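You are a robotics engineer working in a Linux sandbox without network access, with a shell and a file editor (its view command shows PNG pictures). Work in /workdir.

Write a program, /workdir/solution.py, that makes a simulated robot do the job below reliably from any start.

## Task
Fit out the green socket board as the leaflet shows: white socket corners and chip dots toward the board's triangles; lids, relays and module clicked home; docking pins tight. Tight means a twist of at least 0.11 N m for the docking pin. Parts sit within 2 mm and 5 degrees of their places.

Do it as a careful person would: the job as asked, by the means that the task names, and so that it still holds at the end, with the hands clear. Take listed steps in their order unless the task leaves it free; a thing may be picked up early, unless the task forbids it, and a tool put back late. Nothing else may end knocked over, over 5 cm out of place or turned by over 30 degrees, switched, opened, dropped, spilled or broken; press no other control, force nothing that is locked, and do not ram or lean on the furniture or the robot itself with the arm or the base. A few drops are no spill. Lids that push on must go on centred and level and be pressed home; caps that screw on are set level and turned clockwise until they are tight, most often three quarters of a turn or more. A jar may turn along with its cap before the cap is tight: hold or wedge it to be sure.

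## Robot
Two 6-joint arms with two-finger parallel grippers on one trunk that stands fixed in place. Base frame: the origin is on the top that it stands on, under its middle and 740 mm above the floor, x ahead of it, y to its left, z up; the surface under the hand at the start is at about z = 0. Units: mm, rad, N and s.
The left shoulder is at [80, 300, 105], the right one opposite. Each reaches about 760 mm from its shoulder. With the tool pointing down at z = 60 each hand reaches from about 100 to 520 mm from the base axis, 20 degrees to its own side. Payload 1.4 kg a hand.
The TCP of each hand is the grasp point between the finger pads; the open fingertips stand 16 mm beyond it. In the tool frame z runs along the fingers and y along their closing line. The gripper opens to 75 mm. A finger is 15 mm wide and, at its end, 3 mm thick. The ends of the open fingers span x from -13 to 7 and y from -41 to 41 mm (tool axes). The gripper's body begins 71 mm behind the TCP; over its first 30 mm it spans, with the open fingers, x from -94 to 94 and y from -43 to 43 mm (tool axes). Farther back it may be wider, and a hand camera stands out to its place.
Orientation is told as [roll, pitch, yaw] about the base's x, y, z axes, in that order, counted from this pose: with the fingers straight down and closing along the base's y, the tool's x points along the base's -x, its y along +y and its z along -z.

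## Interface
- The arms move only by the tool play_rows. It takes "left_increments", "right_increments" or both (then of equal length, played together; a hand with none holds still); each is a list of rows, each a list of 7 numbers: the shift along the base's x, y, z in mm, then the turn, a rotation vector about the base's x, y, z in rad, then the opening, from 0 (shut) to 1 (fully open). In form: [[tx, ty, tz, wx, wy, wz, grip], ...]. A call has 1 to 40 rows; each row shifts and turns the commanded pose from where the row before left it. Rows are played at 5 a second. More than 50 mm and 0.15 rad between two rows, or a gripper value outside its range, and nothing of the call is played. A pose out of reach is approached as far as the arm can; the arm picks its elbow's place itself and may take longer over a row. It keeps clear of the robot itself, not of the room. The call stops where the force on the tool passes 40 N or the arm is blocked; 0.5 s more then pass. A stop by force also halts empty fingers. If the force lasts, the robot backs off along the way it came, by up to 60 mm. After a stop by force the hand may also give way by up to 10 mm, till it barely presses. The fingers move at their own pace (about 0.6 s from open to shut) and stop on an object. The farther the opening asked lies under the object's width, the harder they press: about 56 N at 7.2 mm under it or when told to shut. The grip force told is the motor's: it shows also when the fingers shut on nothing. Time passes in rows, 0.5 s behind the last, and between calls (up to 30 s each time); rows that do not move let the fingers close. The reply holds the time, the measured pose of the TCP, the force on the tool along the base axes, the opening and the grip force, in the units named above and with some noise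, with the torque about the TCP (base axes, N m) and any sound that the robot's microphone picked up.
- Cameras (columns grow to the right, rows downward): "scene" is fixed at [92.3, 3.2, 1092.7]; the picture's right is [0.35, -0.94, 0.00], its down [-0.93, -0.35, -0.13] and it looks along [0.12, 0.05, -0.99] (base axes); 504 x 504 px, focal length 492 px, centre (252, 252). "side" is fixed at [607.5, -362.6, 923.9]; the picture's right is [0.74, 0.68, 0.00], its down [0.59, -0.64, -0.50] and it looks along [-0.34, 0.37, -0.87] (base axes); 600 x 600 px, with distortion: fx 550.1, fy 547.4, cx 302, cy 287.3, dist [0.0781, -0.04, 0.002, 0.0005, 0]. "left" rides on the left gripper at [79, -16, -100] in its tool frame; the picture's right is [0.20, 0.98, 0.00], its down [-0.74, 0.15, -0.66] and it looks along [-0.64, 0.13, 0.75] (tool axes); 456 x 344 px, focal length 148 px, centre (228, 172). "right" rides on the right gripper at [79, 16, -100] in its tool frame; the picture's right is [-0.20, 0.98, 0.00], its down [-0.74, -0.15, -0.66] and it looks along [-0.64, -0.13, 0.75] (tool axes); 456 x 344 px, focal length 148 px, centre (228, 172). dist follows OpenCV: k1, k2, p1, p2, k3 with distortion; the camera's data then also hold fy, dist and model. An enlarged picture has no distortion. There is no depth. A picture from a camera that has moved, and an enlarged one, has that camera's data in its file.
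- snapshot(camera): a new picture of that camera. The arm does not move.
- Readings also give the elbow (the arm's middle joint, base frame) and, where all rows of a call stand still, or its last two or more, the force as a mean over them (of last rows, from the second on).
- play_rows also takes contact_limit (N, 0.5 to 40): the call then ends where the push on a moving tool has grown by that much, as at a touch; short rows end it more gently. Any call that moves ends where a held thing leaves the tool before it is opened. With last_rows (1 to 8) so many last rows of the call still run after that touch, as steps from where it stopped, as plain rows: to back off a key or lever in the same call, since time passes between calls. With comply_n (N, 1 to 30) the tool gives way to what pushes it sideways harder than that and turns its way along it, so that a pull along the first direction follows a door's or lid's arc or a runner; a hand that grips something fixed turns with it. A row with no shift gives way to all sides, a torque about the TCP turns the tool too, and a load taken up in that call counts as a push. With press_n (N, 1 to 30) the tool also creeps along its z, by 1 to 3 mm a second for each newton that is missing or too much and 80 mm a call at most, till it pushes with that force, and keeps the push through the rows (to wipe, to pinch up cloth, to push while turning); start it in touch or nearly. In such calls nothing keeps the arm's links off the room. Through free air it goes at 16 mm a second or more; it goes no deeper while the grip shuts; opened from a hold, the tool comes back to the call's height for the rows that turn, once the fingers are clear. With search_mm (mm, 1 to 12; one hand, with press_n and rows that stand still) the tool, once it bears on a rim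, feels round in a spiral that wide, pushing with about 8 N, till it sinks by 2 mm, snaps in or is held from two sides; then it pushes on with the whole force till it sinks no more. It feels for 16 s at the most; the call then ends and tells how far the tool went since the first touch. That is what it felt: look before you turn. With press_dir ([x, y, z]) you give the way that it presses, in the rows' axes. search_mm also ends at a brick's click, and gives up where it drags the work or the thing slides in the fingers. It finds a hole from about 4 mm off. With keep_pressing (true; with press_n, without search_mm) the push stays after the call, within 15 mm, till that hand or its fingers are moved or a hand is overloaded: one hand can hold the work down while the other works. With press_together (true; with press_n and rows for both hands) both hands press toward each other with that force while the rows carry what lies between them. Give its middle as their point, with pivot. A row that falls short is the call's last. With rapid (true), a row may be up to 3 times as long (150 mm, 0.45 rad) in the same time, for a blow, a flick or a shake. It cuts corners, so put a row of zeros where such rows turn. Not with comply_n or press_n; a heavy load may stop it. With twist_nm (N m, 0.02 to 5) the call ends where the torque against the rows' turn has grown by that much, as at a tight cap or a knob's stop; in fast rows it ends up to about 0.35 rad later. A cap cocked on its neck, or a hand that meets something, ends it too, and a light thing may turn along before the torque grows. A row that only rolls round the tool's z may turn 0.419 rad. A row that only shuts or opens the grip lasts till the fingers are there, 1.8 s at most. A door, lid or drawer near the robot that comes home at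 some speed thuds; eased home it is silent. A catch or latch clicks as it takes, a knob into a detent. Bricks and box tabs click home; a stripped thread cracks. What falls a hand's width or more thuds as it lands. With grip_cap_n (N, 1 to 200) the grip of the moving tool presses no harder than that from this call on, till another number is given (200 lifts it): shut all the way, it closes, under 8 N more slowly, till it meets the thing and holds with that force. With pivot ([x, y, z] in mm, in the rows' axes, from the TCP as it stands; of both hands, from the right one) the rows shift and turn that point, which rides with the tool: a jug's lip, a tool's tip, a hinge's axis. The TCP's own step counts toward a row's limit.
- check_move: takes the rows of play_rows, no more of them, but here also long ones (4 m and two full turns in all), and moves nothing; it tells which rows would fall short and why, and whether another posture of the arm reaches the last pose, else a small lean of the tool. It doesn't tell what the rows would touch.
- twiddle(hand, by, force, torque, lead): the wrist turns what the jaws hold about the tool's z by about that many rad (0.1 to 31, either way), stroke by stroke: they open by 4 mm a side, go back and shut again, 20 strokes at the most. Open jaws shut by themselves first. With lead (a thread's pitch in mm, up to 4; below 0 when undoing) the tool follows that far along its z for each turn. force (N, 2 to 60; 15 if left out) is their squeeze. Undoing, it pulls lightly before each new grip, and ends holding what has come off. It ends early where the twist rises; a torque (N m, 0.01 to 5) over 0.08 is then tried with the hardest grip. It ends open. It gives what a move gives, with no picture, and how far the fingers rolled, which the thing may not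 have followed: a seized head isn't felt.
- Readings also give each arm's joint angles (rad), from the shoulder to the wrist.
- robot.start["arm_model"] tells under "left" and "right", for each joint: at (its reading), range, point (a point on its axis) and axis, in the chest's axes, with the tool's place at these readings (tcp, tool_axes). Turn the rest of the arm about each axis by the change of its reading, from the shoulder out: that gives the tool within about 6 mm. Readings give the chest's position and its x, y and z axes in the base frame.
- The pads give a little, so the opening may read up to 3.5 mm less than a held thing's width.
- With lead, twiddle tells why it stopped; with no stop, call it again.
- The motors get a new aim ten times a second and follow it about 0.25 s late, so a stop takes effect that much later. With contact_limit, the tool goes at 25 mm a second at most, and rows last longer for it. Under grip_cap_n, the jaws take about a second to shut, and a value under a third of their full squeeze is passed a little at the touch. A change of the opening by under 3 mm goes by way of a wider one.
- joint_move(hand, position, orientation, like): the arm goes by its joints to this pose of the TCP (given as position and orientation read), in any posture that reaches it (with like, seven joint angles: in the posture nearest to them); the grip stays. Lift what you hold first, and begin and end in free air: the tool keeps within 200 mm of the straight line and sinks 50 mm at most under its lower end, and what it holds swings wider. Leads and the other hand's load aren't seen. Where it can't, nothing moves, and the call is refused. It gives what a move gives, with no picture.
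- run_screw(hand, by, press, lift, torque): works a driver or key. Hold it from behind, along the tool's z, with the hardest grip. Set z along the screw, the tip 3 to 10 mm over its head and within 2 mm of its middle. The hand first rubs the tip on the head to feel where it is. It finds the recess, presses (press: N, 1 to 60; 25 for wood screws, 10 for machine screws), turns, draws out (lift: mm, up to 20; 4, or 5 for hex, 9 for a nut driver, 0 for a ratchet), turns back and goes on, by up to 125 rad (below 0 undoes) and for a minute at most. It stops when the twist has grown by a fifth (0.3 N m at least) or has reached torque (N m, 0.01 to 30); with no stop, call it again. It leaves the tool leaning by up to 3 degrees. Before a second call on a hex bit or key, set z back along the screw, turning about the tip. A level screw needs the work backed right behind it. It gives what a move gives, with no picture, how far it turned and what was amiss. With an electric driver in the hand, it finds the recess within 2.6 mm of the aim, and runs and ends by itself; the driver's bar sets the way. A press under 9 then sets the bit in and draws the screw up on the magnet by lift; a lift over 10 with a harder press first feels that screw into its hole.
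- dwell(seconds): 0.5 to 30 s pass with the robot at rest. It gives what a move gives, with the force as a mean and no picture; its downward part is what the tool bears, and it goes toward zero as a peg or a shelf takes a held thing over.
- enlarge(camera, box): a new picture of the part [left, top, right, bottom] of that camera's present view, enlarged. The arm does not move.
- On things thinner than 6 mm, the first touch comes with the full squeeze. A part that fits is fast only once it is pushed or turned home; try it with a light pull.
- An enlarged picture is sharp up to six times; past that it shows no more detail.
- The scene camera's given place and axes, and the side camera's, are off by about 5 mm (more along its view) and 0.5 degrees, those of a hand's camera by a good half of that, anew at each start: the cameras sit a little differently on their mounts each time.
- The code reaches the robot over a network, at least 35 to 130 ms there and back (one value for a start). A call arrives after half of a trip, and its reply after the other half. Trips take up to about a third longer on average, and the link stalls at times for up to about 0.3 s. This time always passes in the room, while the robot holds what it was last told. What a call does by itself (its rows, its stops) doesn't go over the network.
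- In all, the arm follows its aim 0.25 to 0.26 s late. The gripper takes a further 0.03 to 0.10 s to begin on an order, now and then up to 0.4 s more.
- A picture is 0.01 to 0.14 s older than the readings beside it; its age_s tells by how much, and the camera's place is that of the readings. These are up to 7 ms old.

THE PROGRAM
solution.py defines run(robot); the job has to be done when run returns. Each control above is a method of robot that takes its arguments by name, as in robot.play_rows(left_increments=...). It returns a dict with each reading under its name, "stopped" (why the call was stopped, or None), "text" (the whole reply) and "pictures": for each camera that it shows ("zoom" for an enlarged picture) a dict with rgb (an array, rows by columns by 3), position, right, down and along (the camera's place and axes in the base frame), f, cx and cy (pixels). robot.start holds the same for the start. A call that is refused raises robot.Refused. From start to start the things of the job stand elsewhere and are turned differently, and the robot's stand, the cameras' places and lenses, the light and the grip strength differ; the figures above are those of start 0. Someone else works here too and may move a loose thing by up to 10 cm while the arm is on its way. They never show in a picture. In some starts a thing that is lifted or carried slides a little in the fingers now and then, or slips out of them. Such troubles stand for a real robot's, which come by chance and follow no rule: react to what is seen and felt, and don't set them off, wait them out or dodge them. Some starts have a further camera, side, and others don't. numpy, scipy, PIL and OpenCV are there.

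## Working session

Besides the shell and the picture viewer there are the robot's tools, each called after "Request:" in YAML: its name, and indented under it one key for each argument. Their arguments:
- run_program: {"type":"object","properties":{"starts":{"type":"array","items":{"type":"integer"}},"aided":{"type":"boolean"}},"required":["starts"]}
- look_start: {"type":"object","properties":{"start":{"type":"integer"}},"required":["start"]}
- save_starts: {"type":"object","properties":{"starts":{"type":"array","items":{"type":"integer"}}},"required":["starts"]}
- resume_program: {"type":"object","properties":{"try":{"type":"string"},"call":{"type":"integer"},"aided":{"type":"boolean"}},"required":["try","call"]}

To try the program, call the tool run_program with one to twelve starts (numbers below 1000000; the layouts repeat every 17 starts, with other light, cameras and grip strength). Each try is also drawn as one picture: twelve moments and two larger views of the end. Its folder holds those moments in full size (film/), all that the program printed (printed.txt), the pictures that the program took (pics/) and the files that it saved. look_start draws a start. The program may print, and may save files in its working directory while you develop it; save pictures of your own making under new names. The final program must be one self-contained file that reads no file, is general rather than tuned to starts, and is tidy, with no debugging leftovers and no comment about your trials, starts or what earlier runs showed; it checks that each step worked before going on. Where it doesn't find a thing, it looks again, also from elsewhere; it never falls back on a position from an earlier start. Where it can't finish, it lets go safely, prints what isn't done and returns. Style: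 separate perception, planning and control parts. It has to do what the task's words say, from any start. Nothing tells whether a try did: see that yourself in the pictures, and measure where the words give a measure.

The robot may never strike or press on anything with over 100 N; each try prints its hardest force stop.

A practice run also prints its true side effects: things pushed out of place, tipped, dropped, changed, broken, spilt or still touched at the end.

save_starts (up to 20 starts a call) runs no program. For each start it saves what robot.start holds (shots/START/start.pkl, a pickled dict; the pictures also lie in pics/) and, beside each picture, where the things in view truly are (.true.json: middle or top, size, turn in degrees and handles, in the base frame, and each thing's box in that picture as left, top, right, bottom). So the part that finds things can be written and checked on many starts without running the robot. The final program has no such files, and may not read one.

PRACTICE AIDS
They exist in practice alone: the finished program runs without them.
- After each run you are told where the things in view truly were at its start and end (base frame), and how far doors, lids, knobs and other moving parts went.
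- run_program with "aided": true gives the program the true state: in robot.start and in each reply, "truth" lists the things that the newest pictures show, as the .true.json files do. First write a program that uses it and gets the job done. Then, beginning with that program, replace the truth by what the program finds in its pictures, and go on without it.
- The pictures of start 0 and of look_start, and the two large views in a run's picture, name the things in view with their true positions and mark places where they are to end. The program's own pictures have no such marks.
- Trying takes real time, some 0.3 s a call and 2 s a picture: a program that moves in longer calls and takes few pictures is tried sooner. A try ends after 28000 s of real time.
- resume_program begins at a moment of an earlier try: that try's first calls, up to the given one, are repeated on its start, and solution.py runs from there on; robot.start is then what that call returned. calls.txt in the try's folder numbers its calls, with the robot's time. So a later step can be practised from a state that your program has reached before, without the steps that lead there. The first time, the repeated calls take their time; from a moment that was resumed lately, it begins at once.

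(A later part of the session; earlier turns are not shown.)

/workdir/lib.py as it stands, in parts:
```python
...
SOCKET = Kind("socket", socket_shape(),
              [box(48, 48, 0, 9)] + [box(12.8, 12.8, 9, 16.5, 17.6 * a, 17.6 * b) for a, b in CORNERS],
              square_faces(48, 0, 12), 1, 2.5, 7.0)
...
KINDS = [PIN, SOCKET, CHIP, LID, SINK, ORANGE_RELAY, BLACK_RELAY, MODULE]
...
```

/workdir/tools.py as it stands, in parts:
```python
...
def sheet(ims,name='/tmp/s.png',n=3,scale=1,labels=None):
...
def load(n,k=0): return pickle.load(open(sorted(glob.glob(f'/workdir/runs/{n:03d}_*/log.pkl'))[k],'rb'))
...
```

```bash
cd /workdir && cat exp/e6.py exp/e5.py; cat tools.py sh.py exp/truthbench.py exp/m_parts.py; cat runs/020_start20/printed.txt | head -80; ls runs/020_start3 runs/020_start20 | head -120
```

```text
import re
def run(robot):
    link=Link(robot); hands=Hands(link,Bench()); arm=hands.arms['right']; K=arm.model.nominal; hands.swing(28*DEG); arm.opening=36
    via=[K.solve(pose((280,-330,120),TOOL_DOWN))]
    for z in (14,28):
      for y in (-335,-350):
        for lean in (28,34,40,46):
            out=[]
            for yaw in (-40,-20,-10,0,10,20):
                xs=list(range(200,100,-3)); qs=[K.solve(pose((x,y,z),rotation(EZ*yaw*DEG)@rotation(EY*lean*DEG)@TOOL_DOWN)) for x in xs]
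                t=link.call('check_move',right_increments=arm.rows(via+qs)).get('right hand would fall short','')
                bad=[int(x)-2 for x in re.findall(r'\d+',t.split('(')[0])]; out.append(xs[bad[0]-1] if bad else 100)
            print(z,y,lean,out)
    w=View(robot.start['pictures']['scene']); D=[]
    for op in (20,):
        arm.opening=op; arm.follow([arm.joints,K.solve(pose((300,-150,250),TOOL_DOWN))])
        for R in (rotation(EX*90*DEG)@rotation(EZ*0)@TOOL_DOWN,rotation(-EY*90*DEG)@rotation(EZ*90*DEG)@TOOL_DOWN,rotation(-EY*90*DEG)@TOOL_DOWN):
            T=pose((380,-60,330),R)
            if K.margin(T)<.02: print('no',K.margin(T)); continue
            arm.follow([arm.joints,K.solve(T)]); arm.stand()
            u=w.project(transform(inverse(w.frame),transform(T,[-20,0,-60]))); u=np.clip(u,85,419)
            D.append(dict(pic=link.enlarge('scene',[u[0]-85,u[1]-85,u[0]+85,u[1]+85]),T=arm.pose,w=arm.width))
    pickle.dump(D,open('log.pkl','wb'))
def run(robot):
    hands=begin(robot); steps=leaflet_steps(); bench=hands.bench
    def do(seat,n=0):
        part,pk=choose(hands,seat,n); arm=pick(hands,part,pk); acc,goal=to_seat(hands,arm,seat)
        if seat.kind is PIN: arm.line(shifted(goal,EZ*3)@inverse(arm.hold),2); acc.place=shifted(acc.place,EZ*6)
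        else: insert(hands,arm,seat,acc,goal)
        release(hands,arm,seat,acc); return part
    a=do(steps[1][0]); b=do(steps[5][1],1)
    part,pk=choose(hands,steps[7][0]); arm=pick(hands,part,pk); put(hands,arm,bench.board@pose((42,-35,PCB_TOP))@pose(axes=MODULE.resting(EY)[:3,:3])@pose((0,6,0)))
    multiview(hands,[a,b,part],'a')
    multiview(hands,[do(steps[2][0])],'b'); multiview(hands,[do(steps[3][0])],'c')
    multiview(hands,[do(steps[4][0]),do(steps[0][1],1)],'d')
import pickle,glob,numpy as np,cv2
from PIL import Image
def sheet(ims,name='/tmp/s.png',n=3,scale=1,labels=None):
    ims=[np.ascontiguousarray(i) for i in ims]
    if scale!=1: ims=[cv2.resize(i,None,fx=scale,fy=scale,interpolation=cv2.INTER_AREA if scale<1 else cv2.INTER_CUBIC) for i in ims]
    h=max(i.shape[0] for i in ims);w=max(i.shape[1] for i in ims)
    n=min(n,len(ims))
    W=np.zeros((h*((len(ims)+n-1)//n),w*n,3),np.uint8)
    for j,i in enumerate(ims):
        if i.ndim==2:i=np.dstack([i]*3)
        i=i.copy()
        if labels is not None: cv2.putText(i,str(labels[j]),(3,14),0,0.5,(255,255,0),1)
        W[(j//n)*h:(j//n)*h+i.shape[0],(j%n)*w:(j%n)*w+i.shape[1]]=i
    Image.fromarray(W).save(name)
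def load(n,k=0): return pickle.load(open(sorted(glob.glob(f'/workdir/runs/{n:03d}_*/log.pkl'))[k],'rb'))
from lib import *
def rectify(view,T_cam_obj,x0,x1,y0,y1,z,s=5,grid=10):
    xs=np.arange(x0,x1,1/s)+.5/s;ys=np.arange(y1,y0,-1/s)-.5/s
    X,Y=np.meshgrid(xs,ys);P=np.stack([X,Y,np.full_like(X,z)],-1)
    u=view.project(transform(T_cam_obj,P)).astype(np.float32)
    im=cv2.remap(view.rgb,u[...,0],u[...,1],cv2.INTER_CUBIC)
    if grid:
        o=im.copy()
        for x in range(int(np.ceil(x0/grid))*grid,int(x1)+1,grid):
            c=int(round((x-x0)*s));cv2.line(o,(c,0),(c,im.shape[0]),(255,0,255),1)
        for y in range(int(np.ceil(y0/grid))*grid,int(y1)+1,grid):
            c=int(round((y1-y)*s));cv2.line(o,(0,c),(im.shape[1],c),(255,0,255),1)
        im=cv2.addWeighted(im,.7,o,.3,0)
        for x in range(int(np.ceil(x0/grid))*grid,int(x1)+1,grid): cv2.putText(im,str(x),(int((x-x0)*s)+1,10),0,.35,(255,255,0),1)
        for y in range(int(np.ceil(y0/grid))*grid,int(y1)+1,grid): cv2.putText(im,str(y),(0,int((y1-y)*s)-1),0,.35,(255,255,0),1)
    return im
def overlay(view,camera,items,screens=(),scale=2,base=None):
    im=cv2.resize(view.rgb,None,fx=scale,fy=scale,interpolation=cv2.INTER_CUBIC) if base is None else base
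    for shape,place in items:
        o=Outline(view,camera,shape,place,screens)
        for u in np.round((o.pixels+.5)*scale-.5).astype(int):
            im[max(0,u[1]):u[1]+1+(scale<0),max(0,u[0]):u[0]+1]=(255,0,255)
            if scale>=2: im[u[1]:u[1]+2,u[0]:u[0]+2]=(255,0,255)
    return im
def fit_params(make,P,free,obs,iters=3,width=1.0,prior=1.0,verbose=True):
    """obs: list of dict(sights,place,cov,guess,screens). Joint fit of the params with the poses."""
    P=dict(P)
    for it in range(iters):
        S=make(P); D=[]
        for k in free:
            Q=dict(P);Q[k]+=1e-2; l=make(Q).lines
            D.append(((l[0][S.line]+S.share[:,None]*(l[1]-l[0])[S.line])-S.points)/1e-2)
        D=np.stack(D,1); n=len(free); H=np.eye(n)/prior**2; g=np.zeros(n); sup=[]
        for o in obs:
            f=fit_shape(S,o.get('guess',o['place']),o['cov'],o['sights'],o.get('screens',()),start=o['place'],widths=(width*1.5,width)); o['place']=f.pose; o['support']=f.support; sup.append(f.support)
            A=np.zeros((6+n,6+n));A[:6,:6]=np.linalg.inv(o['cov']);b=np.zeros(6+n)
            b[:6]=-A[:6,:6]@np.concatenate(difference(o.get('guess',o['place']),o['place']))
            for v,c in o['sights']:
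                ol=Outline(v,c,S,f.pose,o.get('screens',()))
                if len(ol.index)<9: continue
                st,wh=ol.profiles(int(3*width)+1); m=st*np.exp(-.5*(wh/(width*1.5))**2); bi=m.argmax(1); r=np.arange(len(bi)); m=m[r,bi];wh=wh[r,bi]
                J=np.column_stack([ol.jacobian,np.einsum('nkj,nj->nk',D[ol.index]@f.pose[:3,:3].T,ol.jacobian[:,:3])])
                w=m*ol.weights/(0.3*max(15,np.sqrt(ol.weights.sum()))); A+=(J*w[:,None]).T@J; b+=(J*w[:,None]).T@wh
            K=A[6:,:6]@np.linalg.inv(A[:6,:6]); H+=A[6:,6:]-K@A[:6,6:]; g+=b[6:]-K@b[:6]
        d=np.linalg.solve(H,g)
        for k,x in zip(free,d): P[k]+=x
    sd=np.sqrt(np.diag(np.linalg.inv(H)))
    if verbose: print('support %.2f'%np.mean(sup),' '.join(f'{k}={P[k]:.2f}({s:.2f})' for k,s in zip(free,sd)))
    return P
D0=pickle.load(open('/workdir/shots/0/start.pkl','rb'))
KIN={s:Kinematics(D0['arm_model'][s],pose((0,0,105))) for s in('left','right')}
CAL0={'left':(np.array([-0.7,0.91,0.11,0.28,-0.61,-0.13])*DEG,np.array([1.5,0,2,-.09*DEG,.09*DEG,.04*DEG])),'right':(np.array([1.02,-0.41,1.78,-2.28,1.19,-0.69])*DEG,np.array([-1.4,1.3,.3,.34*DEG,.16*DEG,.17*DEG]))}
def fix0(side,q): k=KIN[side]; return k.chain(q+CAL0[side][0])[0]@inverse(k.chain(q)[0])
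def cam0(l): return fix0(l['side'],l['q'])@View(l['pic']).frame@twist_pose(CAL0[l['side']][1])
CAL0={'left':(np.array([-0.69,0.86,-0.23,0.65,-0.6,-0.12])*DEG,np.array([1.5,0.2,1.7,-.08*DEG,.09*DEG,.04*DEG])),'right':(np.array([1.01,-0.4,1.39,-1.93,1.22,-0.69])*DEG,np.array([-1.4,1.5,0,.36*DEG,.18*DEG,.18*DEG]))}
MOUNT={'left':twist_pose(np.array([78.8,-16.2,-100.8,-0.5995,-0.488,1.3038])),'right':twist_pose(np.array([78.8,16.2,-100.8,-0.5149,-0.6325,1.6898]))}
import json
def survey_log(s): return pickle.load(open(sorted(glob.glob(f'/workdir/runs/00[678]_start{s}/log.pkl'))[-1],'rb'))
def truth(s): return json.load(open(f'/workdir/shots/{s%17}/pics/000_scene.true.json'))['things']
TRUE_BOARD={0:(365,70),1:(365,70),2:(315,20),3:(365,-30),4:(365,-30),5:(315,20),6:(365,-30),7:(365,70),8:(365,-80),9:(365,-30),10:(365,-30),11:(365,-30),12:(315,-80),13:(365,70),14:(315,-80),15:(365,70),16:(365,70)}
import sys,glob
from tools import *
n=int(sys.argv[1].split(':')[0]); d=sorted(glob.glob(f'runs/{n:03d}_start'+(sys.argv[1].split(':')[1] if ':' in sys.argv[1] else '*')))[0]
fs=[f for p in sys.argv[4:] for f in sorted(glob.glob(f'{d}/{p}'))]
sheet([np.array(Image.open(f).convert('RGB')) for f in fs],n=int(sys.argv[2]),scale=float(sys.argv[3]),labels=[f.split('/')[-1][:-4] for f in fs])
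TB={0:(365,70),1:(365,70),2:(315,20),3:(365,-30),4:(365,-30),5:(315,20),6:(365,-30),7:(365,70),8:(365,-80),9:(365,-30),10:(365,-30),11:(365,-30),12:(315,-80),13:(365,70),14:(315,-80),15:(365,70),16:(365,70)}
def truth_parts(things):
    K={'test socket':SOCKET,'set-up chip':CHIP,'heat sink':SINK,'socket lid':LID,'docking pin':PIN,'memory module':MODULE}; parts=[]; n=0
    for t in things:
        k=K.get(t['name'])
        if t['name']=='plug-in relay': k=(ORANGE_RELAY,BLACK_RELAY)[n%2]; n+=1
        if k is None: continue
        P=flat_pose(*t['centre'][:2],21 if k is CHIP else 0,t['yaw']*DEG)
        if t['tilt']: P=P@k.resting(EY if k is MODULE or t['foot_top_z'][1]==16 else EX)
        parts.append(Part(k,P,1.0))
    return parts
def truth_bench(s,things):
    b=Bench(); b.board=flat_pose(*TB[s%17],0,-90*DEG); b.parts=truth_parts(things)
    c=[p.pose[:3,3] for p in b.parts if p.kind is CHIP]; d=c[1]-c[0]; b.tray=flat_pose(*(c[0]+c[1])[:2]/2,0,math.atan2(d[1],d[0]))@pose((0,60,0))
    x,y=TB[s%17]; b.fixtures=robot_bodies([(60,300),(60,-300)])+[leaflet_body(np.array([x+172.,y-215]),np.array([x+172.,y+205]))]
    return b
from tools import *
import sys
G=lambda p:type('G',(),p)
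Q=[(1,1),(-1,1),(-1,-1),(1,-1)]
def socket(p):
    g=G(p); S=[block('brown',g.W,g.W,g.z0,g.zb,radius=g.R,bevel=g.b)]
    for a,b in Q:
        c='white' if a<0 and b<0 else 'brown'; w=g.po-g.pi; t=g.po-g.pk; 
        S+=[block(c,w,t,g.zb-1,g.H,a*(g.po+g.pi)/2,b*(g.po+g.pk)/2,bevel=g.pb),block(c,t,w,g.zb-1,g.H,a*(g.po+g.pk)/2,b*(g.po+g.pi)/2,bevel=g.pb)]
    return Shape(S,[mark(rectangle(g.pad,g.pad),g.zb,-1)])
def lid(p):
    g=G(p); h=g.W/2;w=g.win/2
    S=[block('blue',g.W,g.W,g.zb,g.H,radius=g.R,bevel=g.b)]
    for a,b in((1,0),(-1,0),(0,1),(0,-1)):
        S.append(block('black',g.lt if a else g.lw,g.lt if b else g.lw,g.z0,g.zb,a*(g.lo-g.lt/2),b*(g.lo-g.lt/2)))
    return Shape(S,[mark(rectangle(g.win,g.win),g.H,0)]+[mark(circle(g.sd,a*g.s,b*g.s,12),g.H+g.sz,0) for a,b in Q])
def sink(p):
    g=G(p); S=[block('metal',g.bw,g.bw,g.z0,g.z1),block('metal',g.W,g.W,g.z1,g.z2)]
    xs=np.linspace(-1,1,6)*(g.W-g.f)/2
    return Shape(S+[block('metal',g.f,g.f,g.z2,g.H,x,y) for x in xs for y in xs])
def pin(p):
    g=G(p)
    return Shape([lathe('steel',[(g.d0,0),(g.d0,g.z1)]),lathe('steel',[(g.D,g.z1),(g.D,g.z2)]),lathe('steel',[(g.d,g.z2),(g.d,g.z3),(g.d4,g.z4),(g.d5,g.H)])])
def relay(p):
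    g=G(p)
    return Shape([block('orange',g.W,g.D,g.z1,g.H,radius=g.R,bevel=g.b)]+[block('steel',g.bw,g.bt,g.z0,g.z1,a*g.bx,b*g.by) for a,b in Q])
def module(p):
    g=G(p)
    return Shape([block('red',g.W,g.D,g.z1,g.H,radius=g.R,bevel=g.b),block('brass',g.bw,g.bt,g.z0,g.z1)])
def chip(p):
    g=G(p)
    return Shape([block('green',g.W,g.W,g.z0,g.z1),block('black',g.w,g.w,g.z1-1,g.H,bevel=g.b)],[mark(circle(g.d,-g.c,-g.c),g.H,1)])
def tray(p):
    g=G(p)
    return Shape([block('cream',g.W,g.D,g.z0,g.H,radius=g.R,bevel=g.b)],[mark(rectangle(g.pw,g.pd,x*g.pp,g.py),g.H,-1) for x in(-1.5,-.5,.5,1.5)]+[mark(rectangle(g.sw,g.sd,0,g.sy),g.H,-1)]+[mark(circle(g.hd,x*g.hx,g.hy),g.H,-1) for x in(-1,1)],2)
def lying(c,yaw,axis,h,sg=1): return flat_pose(*c,yaw*DEG)@turn(axis,sg*90*DEG)@pose((0,0,-h/2))
J={'socket':(socket,dict(W=48,z0=0,zb=12.5,R=2,po=23.8,pi=11,pk=15.8,H=17,pad=31,b=.5,pb=.5),['z0'],[flat_pose(321,342,0,(-106+90*k)*DEG) for k in range(4)]),
'lid':(lid,dict(W=55,zb=10,H=18,R=5,win=27,lt=2.3,lw=18,lo=27.4,z0=0,sd=4.4,s=21.2,sz=0.3,b=.6),['z0'],[flat_pose(200,9,0,153*DEG)]),
'sink':(sink,dict(W=31.5,bw=25.5,z0=0,z1=9.5,z2=13,H=27,f=3.2),['z0'],[flat_pose(498,192,0,-33*DEG)]),
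'pin':(pin,dict(d0=6,z1=9,D=19.6,z2=24,d=10,z3=42,d4=8.7,z4=47,d5=3,H=52),['H','z4','d0'],[flat_pose(141,128,0,0)]),
'relay':(relay,dict(W=22,D=16,z1=7,H=31,R=1.5,bw=3,bt=.9,z0=0,bx=5.5,by=4,b=.8),['H'],[flat_pose(483,-130,0,135*DEG)]),
'black':(relay,dict(W=22,D=16,z1=7,H=31,R=1.5,bw=3,bt=.9,z0=0,bx=5.5,by=4,b=.8),['H'],[lying((277,-61,11),100+k,EY,31,s) for s in(1,-1) for k in(0,)]),
'module':(module,dict(W=26,D=12,z1=8,H=30,R=2,bw=18,bt=1.6,z0=0,b=.8),['H'],[lying((498,-205,6),94,EX,30,1)]),
'chip':(chip,dict(W=31,z0=0,z1=1.2,w=29.5,H=4,d=6.7,c=9.8,b=.5),['H'],[flat_pose(305,-132,21,90*k*DEG) for k in range(4)]),
'tray':(tray,dict(W=152,D=190,z0=0,H=11,R=7,pw=16,pd=11.4,pp=38,py=68,sw=19,sd=2.4,sy=4,hd=5.2,hx=50,hy=4,b=1),['z0'],[flat_pose(365,-168,0,-90*DEG)])}
if __name__=='__main__':
  L=load(5); ims=[]
  for name in sys.argv[1:] or J:
    make,P,fixed,places=J[name]; S=make(P); obs=[]
    for l in L:
        if l['tag']!=name: continue
        v=View(l['pic']); c=cam0(l); cov=spread(4,np.array([.5,.5,2])*DEG)
        fs=[(fit_shape(S,g,cov,[(v,c)],start=p,widths=(6,4,2.5,1.5)),g) for g in places for _,p in slide_shape(S,g,v,c,8,count=2)]
        f,p=max(fs,key=lambda f:f[0].support); obs.append(dict(sights=[(v,c)],place=f.pose,guess=p,cov=spread(1,np.array([.3,.3,1])*DEG)))
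    free=[k for k in P if k not in fixed]
    P=fit_params(make,P,free,obs,4,3,verbose=False); print(name,end=' '); P=fit_params(make,P,free,obs,4,1.2); S=make(P)
    print('   ',[(o['place'][:3,3].round(1).tolist(),round(float(o['support']),2)) for o in obs])
    ims+=[overlay(*o['sights'][0],[(S,o['place'])],scale=1) for o in (obs[1],obs[3])]
  sheet(ims,n=4)
left 6 [-0.2 0.3 0.0 2.0 -1.1 1.5] [-0.2 1.1 1.2]
right 6 [0.7 -0.0 0.2 0.6 2.2 2.5] [-2.0 -2.2 1.4]
STATE 50
socket right clear err [-0.17 0.16 0.79][0.3 0.2 -0.4]
  rest 0.72 [0.36 -0.05 1.71][-0.0 0.1 -0.1]
  lifted [0.35 0.05 -0.17][-0.1 0.0 0.1]
  at [-0.12 -0.78 1.33][-0.1 0.0 0.1]
  settled [0.66 -0.18 -0.27][0.1 -0.3 -0.2]
  shut: F [2 6 1] w 47.2 g 54.8  
  moved by shutting [0.10 -0.20 0.01][-0.1 0.0 0.0]
  up: F [-2 -4 -2] w 47.2 g 54.9  
  held 0.69 [-0.24 -0.03 -0.41][0.3 -0.2 0.1] sq [-0.00 -0.05 -0.00][0.2 -0.0 -0.1]
  hover held 0.70 [0.34 0.04 -0.46][-0.1 0.1 0.1] board 0.82 [-0.74 0.83 1.66][-0.0 -0.1 0.1] OFF [0.33 -1.85 9.17][-0.1 -0.1 -0.1]
  hover held 0.71 [0.25 0.08 -0.14][-0.2 0.5 -0.2] board 0.82 [-1.19 0.25 0.86][-0.1 0.1 0.2] OFF [0.12 0.37 10.00][-0.5 0.1 0.2]
  mouth [0.35 -0.31 5.67][0.0 -0.1 0.1]: F [1 0 -0] w 47.2 g 54.8  
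  down [-0.05 -0.13 0.47][0.1 -0.3 0.1]: F [6 6 5] w 47.2 g 55.1  
  in held 0.71 [0.19 -0.06 -0.34][0.5 -0.0 0.3] board 0.80 [-0.85 0.37 0.81][0.0 0.1 0.0] OFF [-0.25 -0.42 0.86][-0.0 -0.7 -0.1]
  open [-0.00 0.51 -0.70][-0.1 0.4 -0.4]: F [2 2 -0] w 60.9 g 0.1  
  check 0.70 0.85 [-0.43 -0.70 0.89][-0.7 -0.1 -0.1]
orange relay right clear err [-1.53 0.39 -0.59][0.1 0.4 0.2]
  rest 0.70 [-1.25 -0.72 2.49][-0.4 0.3 1.1]
  lifted [0.46 0.46 -0.14][0.0 0.2 0.1]
  at [-0.20 -0.40 0.27][-0.1 0.0 0.3]
  settled [-0.20 -0.40 0.27][-0.1 0.0 0.3]
  shut: F [0 1 1] w 15.0 g 55.4  
  moved by shutting [-1.00 -0.60 -0.60][0.1 0.1 -0.1]
  up: F [2 -1 -2] w 14.9 g 54.8  
  held 0.77 [0.82 1.12 0.24][-0.5 -0.5 -0.5] sq [0.00 0.05 -0.00][-0.4 -0.0 -0.3]
  hover held 0.78 [0.30 0.11 -0.37][-0.2 0.1 0.2] board 0.77 [0.36 -0.66 0.76][0.0 -0.1 -0.0] OFF [-0.70 0.37 9.56][-0.0 0.4 -0.3]
  hover held 0.78 [-0.05 -0.12 0.09][0.3 0.0 0.1] board 0.77 [0.16 -0.72 0.41][-0.0 -0.1 0.0] OFF [0.73 0.31 10.22][0.0 -0.4 -0.1]
  mouth [-0.17 0.17 6.84][-0.2 -0.0 0.3]: F [-6 -4 -1] w 14.9 g 55.2  
  down [-0.18 -0.94 3.82][0.0 -0.2 0.0]: F [3 4 10] w 14.9 g 54.8  
  press [-0.18 -1.46 -1.18][0.0 -0.4 0.0]: F [1 5 19] w 14.9 g 54.6  {'heard': 'snap'}
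  in held 0.78 [-0.04 -0.19 0.04][0.4 -0.0 0.1] board 0.77 [0.13 -1.18 -2.00][-0.0 0.2 -0.1] OFF [0.23 -0.94 1.20][0.0 -1.1 0.1]
  open [0.90 -0.20 -8.87][-0.2 0.4 -0.2]: F [-0 0 3] w 29.2 g 0.0  
  check 0.70 0.76 [0.35 -1.33 2.10][0.0 -1.4 0.3]
module right clear err [-2.24 1.01 -0.19][0.1 0.3 0.1]
  rest 0.73 [-1.41 0.37 1.39][-0.0 0.6 0.2]
  lifted [0.33 0.09 -0.72][0.1 0.1 0.2]
  at [0.51 0.38 1.09][0.1 0.1 0.2]
  settled [0.11 -0.11 -0.33][-0.0 -0.1 -0.2]
  shut: F [-0 0 -1] w 24.8 g 54.9  
  moved by shutting [-0.00 0.10 0.30][0.1 0.1 0.0]
  up: F [0 0 -2] w 24.8 g 54.7  
  held 0.74 [-0.12 -0.04 0.04][-0.4 0.3 -0.3] sq [0.00 0.08 -0.00][-0.4 -0.0 -0.5]
chip right clear err [0.10 -0.28 -0.95][-0.0 -0.3 -0.4]
  rest 0.73 [-0.94 1.27 2.44][-0.6 -0.2 0.1]
  lifted [0.69 0.29 -0.09][0.1 0.3 0.1]
  at [-0.62 -0.27 -0.05][-0.2 0.1 0.1]
  settled [-0.62 -0.27 -0.05][-0.2 0.1 0.1]
  shut: F [-0 -1 1] w 0.1 g 42.4  
  moved by shutting [-0.52 -0.20 0.28][0.1 0.2 -0.0]
  up: F [-0 0 -2] w 0.1 g 42.6  
  held 0.27 [2.79 -3.88 -14.63][0.5 -1.5 -0.9] sq [-0.00 -2.64 -0.00][0.2 -0.0 -0.8]
Traceback (most recent call last):
  File "solution.py", line 1791, in run
    multiview(hands,[do(steps[2][0])],'b'); multiview(hands,[do(steps[3][0])],'c')
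                     ~~^^^^^^^^^^^^^
  File "solution.py", line 1784, in do
    part,pk=choose(hands,seat,n); arm=pick(hands,part,pk); acc,goal=to_seat(hands,arm,seat)
                                                                    ~~~~~~~^^^^^^^^^^^^^^^^
  File "solution.py", line 1712, in to_seat
    hands.travel(arm,acc.clear); arm.line(acc.lifted); arm.stand()
                     ^^^^^^^^^
AttributeError: 'NoneType' object has no attribute 'clear'
runs/020_start20:
calls.txt
film
film.png
log.pkl
o0053_rest.jpg
o0064_held.jpg
o0068_hover.jpg
o0071_hover.jpg
o0074_in.jpg
o0078_check.jpg
o0081_rest.jpg
o0088_held.jpg
o0092_hover.jpg
o0095_hover.jpg
o0099_in.jpg
o0103_check.jpg
o0106_rest.jpg
o0115_held.jpg
o0197_rest.jpg
o0204_held.jpg
pics
printed.txt
solution.py
state50.pkl

runs/020_start3:
calls.txt
film
film.png
log.pkl
o0053_rest.jpg
o0062_held.jpg
o0066_hover.jpg
o0069_hover.jpg
o0072_in.jpg
o0076_check.jpg
o0079_rest.jpg
o0086_held.jpg
o0090_hover.jpg
o0093_hover.jpg
o0097_in.jpg
o0101_check.jpg
o0104_rest.jpg
o0114_held.jpg
o0196_rest.jpg
o0204_held.jpg
o0208_hover.jpg
o0211_hover.jpg
o0214_in.jpg
o0218_check.jpg
o0248_rest.jpg
o0257_held.jpg
o0261_hover.jpg
o0264_hover.jpg
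o0268_in.jpg
o0272_check.jpg
o0301_rest.jpg
o0309_held.jpg
o0313_hover.jpg
o0316_hover.jpg
o0319_in.jpg
o0323_check.jpg
o0327_rest.jpg
o0334_held.jpg
o0338_hover.jpg
o0341_hover.jpg
o0346_check.jpg
pics
printed.txt
solution.py
state50.pkl
```

```bash
cd /workdir && grep -A16 '^chip' runs/020_start3/printed.txt; ./py -c "
from tools import *
fs=['runs/020_start3/o0196_rest.jpg','runs/020_start3/o0204_held.jpg','runs/020_start3/o0208_hover.jpg','runs/020_start20/o0197_rest.jpg','runs/020_start20/o0204_held.jpg','runs/020_start3/o0218_check.jpg']
sheet([np.array(Image.open(f)) for f in fs],n=3,scale=.6,labels=[f[5:] for f in fs])"
```

```text
chip right clear err [-0.56 0.25 0.49][0.2 0.3 -0.1]
  rest 0.62 [-2.38 -0.61 2.36][-0.2 0.3 0.0]
  lifted [-0.11 0.45 -0.39][0.5 -0.1 -0.1]
  at [0.56 0.07 0.76][-0.2 -0.1 -0.1]
  settled [-0.04 0.36 0.06][-0.1 -0.1 0.2]
  shut: F [-0 0 4] w 0.1 g 38.7  
  moved by shutting [0.10 -0.80 1.41][-0.1 -0.0 -0.0]
  up: F [0 -0 -2] w 0.1 g 38.5  
  held 0.11 [4.19 -1.54 2.68][0.5 -3.7 -1.2] sq [-0.00 -1.04 -0.00][0.3 -0.0 -1.0]
  hover held 0.45 [2.29 0.06 -2.20][-0.5 5.2 -0.0] board 0.80 [-1.29 1.21 1.11][0.1 -0.1 0.1] OFF [0.71 -4.04 8.19][-5.3 0.4 0.1]
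  hover held 0.45 [-0.60 0.54 -0.05][0.8 -1.8 1.1] board 0.80 [0.05 -0.01 1.08][0.1 -0.0 -0.1] OFF [-2.14 1.98 6.96][1.6 -0.7 -0.9]
  mouth [-0.04 0.94 4.93][0.4 -0.1 0.2]: F [0 1 1] w 0.1 g 38.4  
  down [-0.52 -0.37 -0.71][-0.0 -0.2 0.1]: F [-5 -5 -2] w 0.1 g 38.8  
  in held 0.51 [0.69 0.56 -0.13][0.2 4.4 0.1] board 0.77 [-0.61 0.63 0.66][0.0 -0.0 -0.0] OFF [-0.33 -1.73 -0.25][-4.3 -0.4 -0.1]
  open [0.79 -0.50 0.10][-0.0 0.0 0.0]: F [1 1 1] w 14.3 g 0.1  
  check 0.51 0.77 [-0.34 -1.83 0.37][-4.9 -0.9 -0.7]
lid left clear err [0.30 -0.42 -0.09][-0.2 0.1 0.3]
```

View /tmp/s.png

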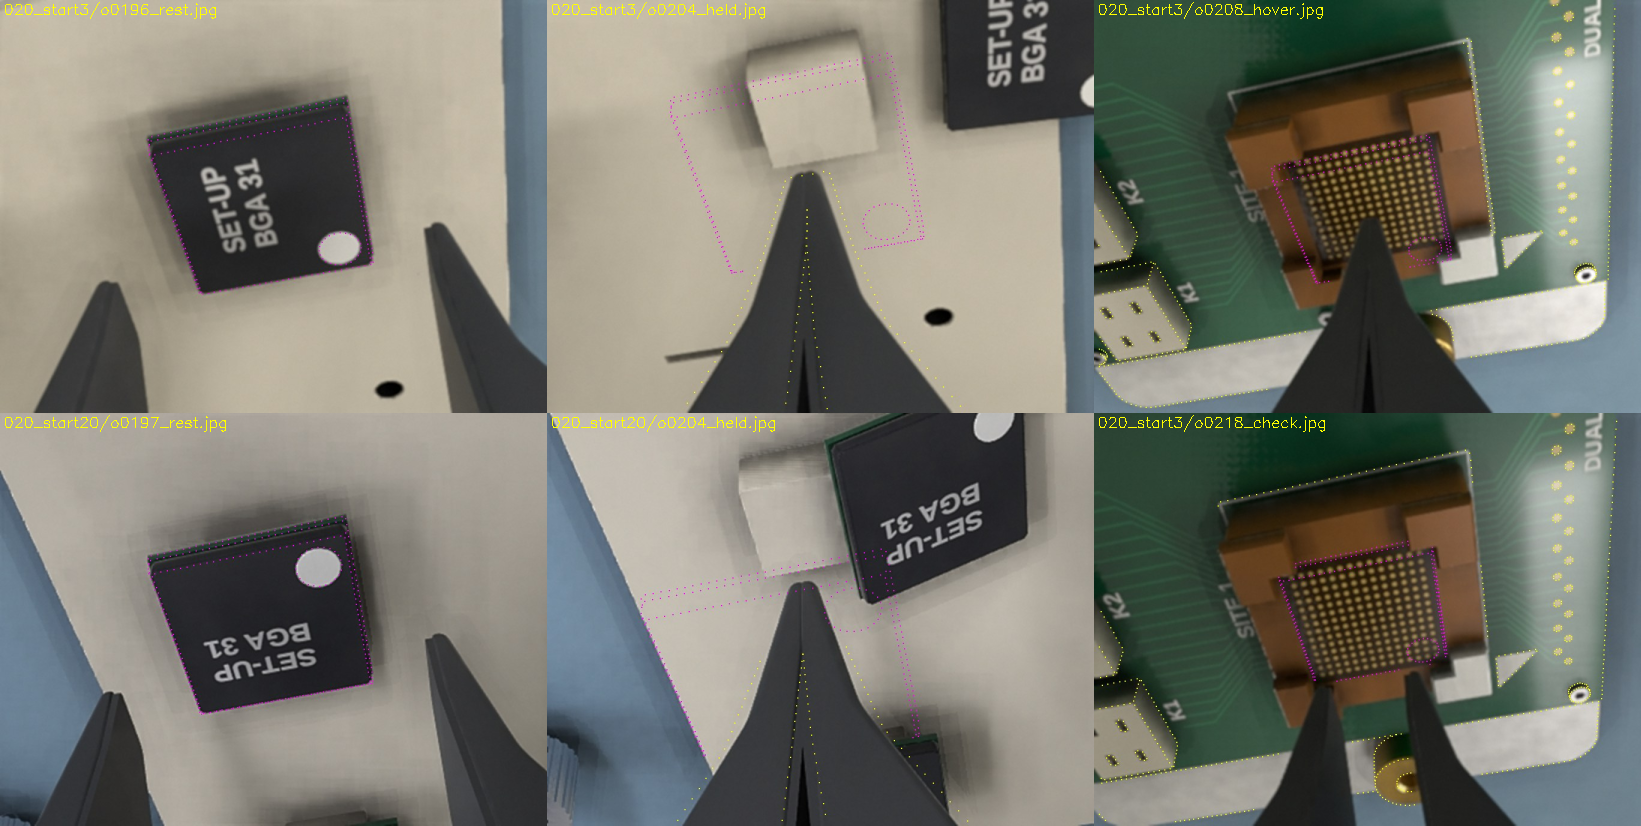

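```bash
cd /workdir && cat exp/m_board.py && ./py -c "
from tools import *
for k in (0,1):
    L=load(20,k); print([(l['tag'],KINDS[l['kind']].name[:4],l['side'][0]) for l in L])
L=load(20,1)
A=[l for l in L if KINDS[l['kind']] is SOCKET][:8]
sheet([l['rgb'] for l in A],n=4,scale=1)"
```

```text
from tools import *
PB=dict(W=232,D=152,R=9,zp=10,zt=12,pw=180,pd=150,sx=42,sy=-22,so=50.9,si=49.5,gp=18.5,gd=4,gz=19,k1=35,k2=68.5,ky=48,kw=24,kd=20,kz=22,hx=5.5,hy=4,hw=4,hd=2,iw=28,id=12,iz=20,jw=19,jd=2.6,bx=103,by=-22,bd=20,bz=20,bh=8,scx=85,scy=69.5,scd=5.5,scz=13.5,t0=27,t1=37,dp=3.6,dy=-65,dd=1.25,dr=1.8,pp=2.0,ps=1.2,z0=0)
def board(p):
    g=type('G',(),p)
    S=[block('metal',g.W,g.D,g.z0,g.zp,radius=g.R),block('green',g.pw,g.pd,g.zp,g.zt),block('black',g.iw,g.id,g.zt,g.iz,0,g.ky)]
    M=[mark(rectangle(g.jw,g.jd,0,g.ky),g.iz,-1)]
    for s in(-1,1):
        x=s*g.sx
        M+=[mark(rectangle(g.so,g.so,x,g.sy),g.zt,1),mark(rectangle(g.si,g.si,x,g.sy),g.zt,-1),mark(np.array([(x-g.t1,g.sy-g.t0),(x-g.t0,g.sy-g.t1),(x-g.t0,g.sy-g.t0)]),g.zt,1)]
        M+=[mark(circle(g.dr,x+(i-9)*g.dp,g.dy+g.dd*(1 if i%2 else -1),8),g.zt,1) for i in range(19)]
        S+=[lathe('metal',[(g.gd,g.zt),(g.gd,g.gz-1),(g.gd-1.5,g.gz)],x+k*g.gp,g.sy-k*g.gp) for k in(-1,1)]
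        for kx in (g.k1,g.k2):
            S.append(block('white',g.kw,g.kd,g.zt,g.kz,s*kx,g.ky))
            M+=[mark(rectangle(g.hw,g.hd,s*kx+a*g.hx,g.ky+b*g.hy),g.kz,-1) for a in(-1,1) for b in(-1,1)]
        S.append(lathe('brass',[(g.bd,g.zp),(g.bd,g.bz)],s*g.bx,g.by)); M.append(mark(circle(g.bh,s*g.bx,g.by),g.bz,0))
        S+=[lathe('metal',[(g.scd,g.zt),(g.scd,g.scz)],s*g.scx,k*g.scy) for k in(-1,0,1)]
    return Shape(S,M,1.5)
if __name__=='__main__':
    import time
    L=load(4); t=time.time(); S=board(PB); print(len(S.points),time.time()-t)
    B=flat_pose(365,70,0,-90*DEG); obs=[];ims=[]
    for i in range(0,64,2):
        v,v2=View(L[i]['pic']),View(L[i+1]['pic']); t=time.time()
        c=[]
        for yaw in (-4,0,4):
          for sc,p in slide_shape(S,nudged(B,np.array([0,0,0,0,0,yaw*DEG])),v,v.frame,30,count=2): c.append((sc,p))
        c.sort(key=lambda x:-x[0])
        fs=[fit_shape(S,p,spread(10,5*DEG),[(v,v.frame)],widths=(6,4,2.5,1.5,1)) for sc,p in c[:3]]
        f=max(fs,key=lambda f:f.support)
        f=fit_shape(S,f.pose,spread(10,5*DEG),[(v,v.frame),(v2,v2.frame)],widths=(2.5,1.5,1))
        print(i,[round(x.support,2) for x in fs],round(f.support,2),round(time.time()-t,1),end=' | ')
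        obs.append(dict(sights=[(v,v.frame),(v2,v2.frame)],place=f.pose,cov=spread(10,5*DEG)))
    good=obs
    P=fit_params(board,PB,[k for k in PB if k not in('W','zt','pp','ps')],good,4,2.0)
    P=fit_params(board,P,[k for k in PB if k not in('W','zt','pp','ps')],good,4,1.0)
    pickle.dump((P,[o['place'] for o in obs]),open('/tmp/board.pkl','wb')); S=board(P)
    sheet([overlay(*obs[i]['sights'][j],[(S,obs[i]['place'])]) for i,j in((0,1),(4,1),(10,0),(25,0))],n=2)
[('a', 'sock', 'l'), ('a', 'sock', 'l'), ('a', 'sock', 'l'), ('a', 'sock', 'l'), ('a', 'oran', 'l'), ('a', 'oran', 'l'), ('a', 'oran', 'l'), ('a', 'oran', 'l'), ('a', 'modu', 'l'), ('a', 'modu', 'l'), ('a', 'modu', 'l'), ('a', 'modu', 'l'), ('a', 'sock', 'r'), ('a', 'sock', 'r'), ('a', 'sock', 'r'), ('a', 'sock', 'r'), ('a', 'oran', 'r'), ('a', 'oran', 'r'), ('a', 'oran', 'r'), ('a', 'oran', 'r'), ('a', 'modu', 'r'), ('a', 'modu', 'r'), ('a', 'modu', 'r'), ('a', 'modu', 'r')]
[('a', 'sock', 'l'), ('a', 'sock', 'l'), ('a', 'sock', 'l'), ('a', 'sock', 'l'), ('a', 'oran', 'l'), ('a', 'oran', 'l'), ('a', 'oran', 'l'), ('a', 'oran', 'l'), ('a', 'modu', 'l'), ('a', 'modu', 'l'), ('a', 'modu', 'l'), ('a', 'modu', 'l'), ('a', 'sock', 'r'), ('a', 'sock', 'r'), ('a', 'sock', 'r'), ('a', 'sock', 'r'), ('a', 'oran', 'r'), ('a', 'oran', 'r'), ('a', 'oran', 'r'), ('a', 'oran', 'r'), ('a', 'modu', 'r'), ('a', 'modu', 'r'), ('a', 'modu', 'r'), ('a', 'modu', 'r'), ('b', 'chip', 'l'), ('b', 'chip', 'l'), ('b', 'chip', 'l'), ('b', 'chip', 'l'), ('b', 'chip', 'r'), ('b', 'chip', 'r'), ('b', 'chip', 'r'), ('b', 'chip', 'r'), ('c', 'lid', 'l'), ('c', 'lid', 'l'), ('c', 'lid', 'l'), ('c', 'lid', 'l'), ('c', 'lid', 'r'), ('c', 'lid', 'r'), ('c', 'lid', 'r'), ('c', 'lid', 'r'), ('d', 'heat', 'l'), ('d', 'heat', 'l'), ('d', 'heat',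 'l'), ('d', 'heat', 'l'), ('d', 'dock', 'l'), ('d', 'dock', 'l'), ('d', 'dock', 'l'), ('d', 'dock', 'l'), ('d', 'heat', 'r'), ('d', 'heat', 'r'), ('d', 'heat', 'r'), ('d', 'heat', 'r'), ('d', 'dock', 'r'), ('d', 'dock', 'r'), ('d', 'dock', 'r'), ('d', 'dock', 'r')]
```

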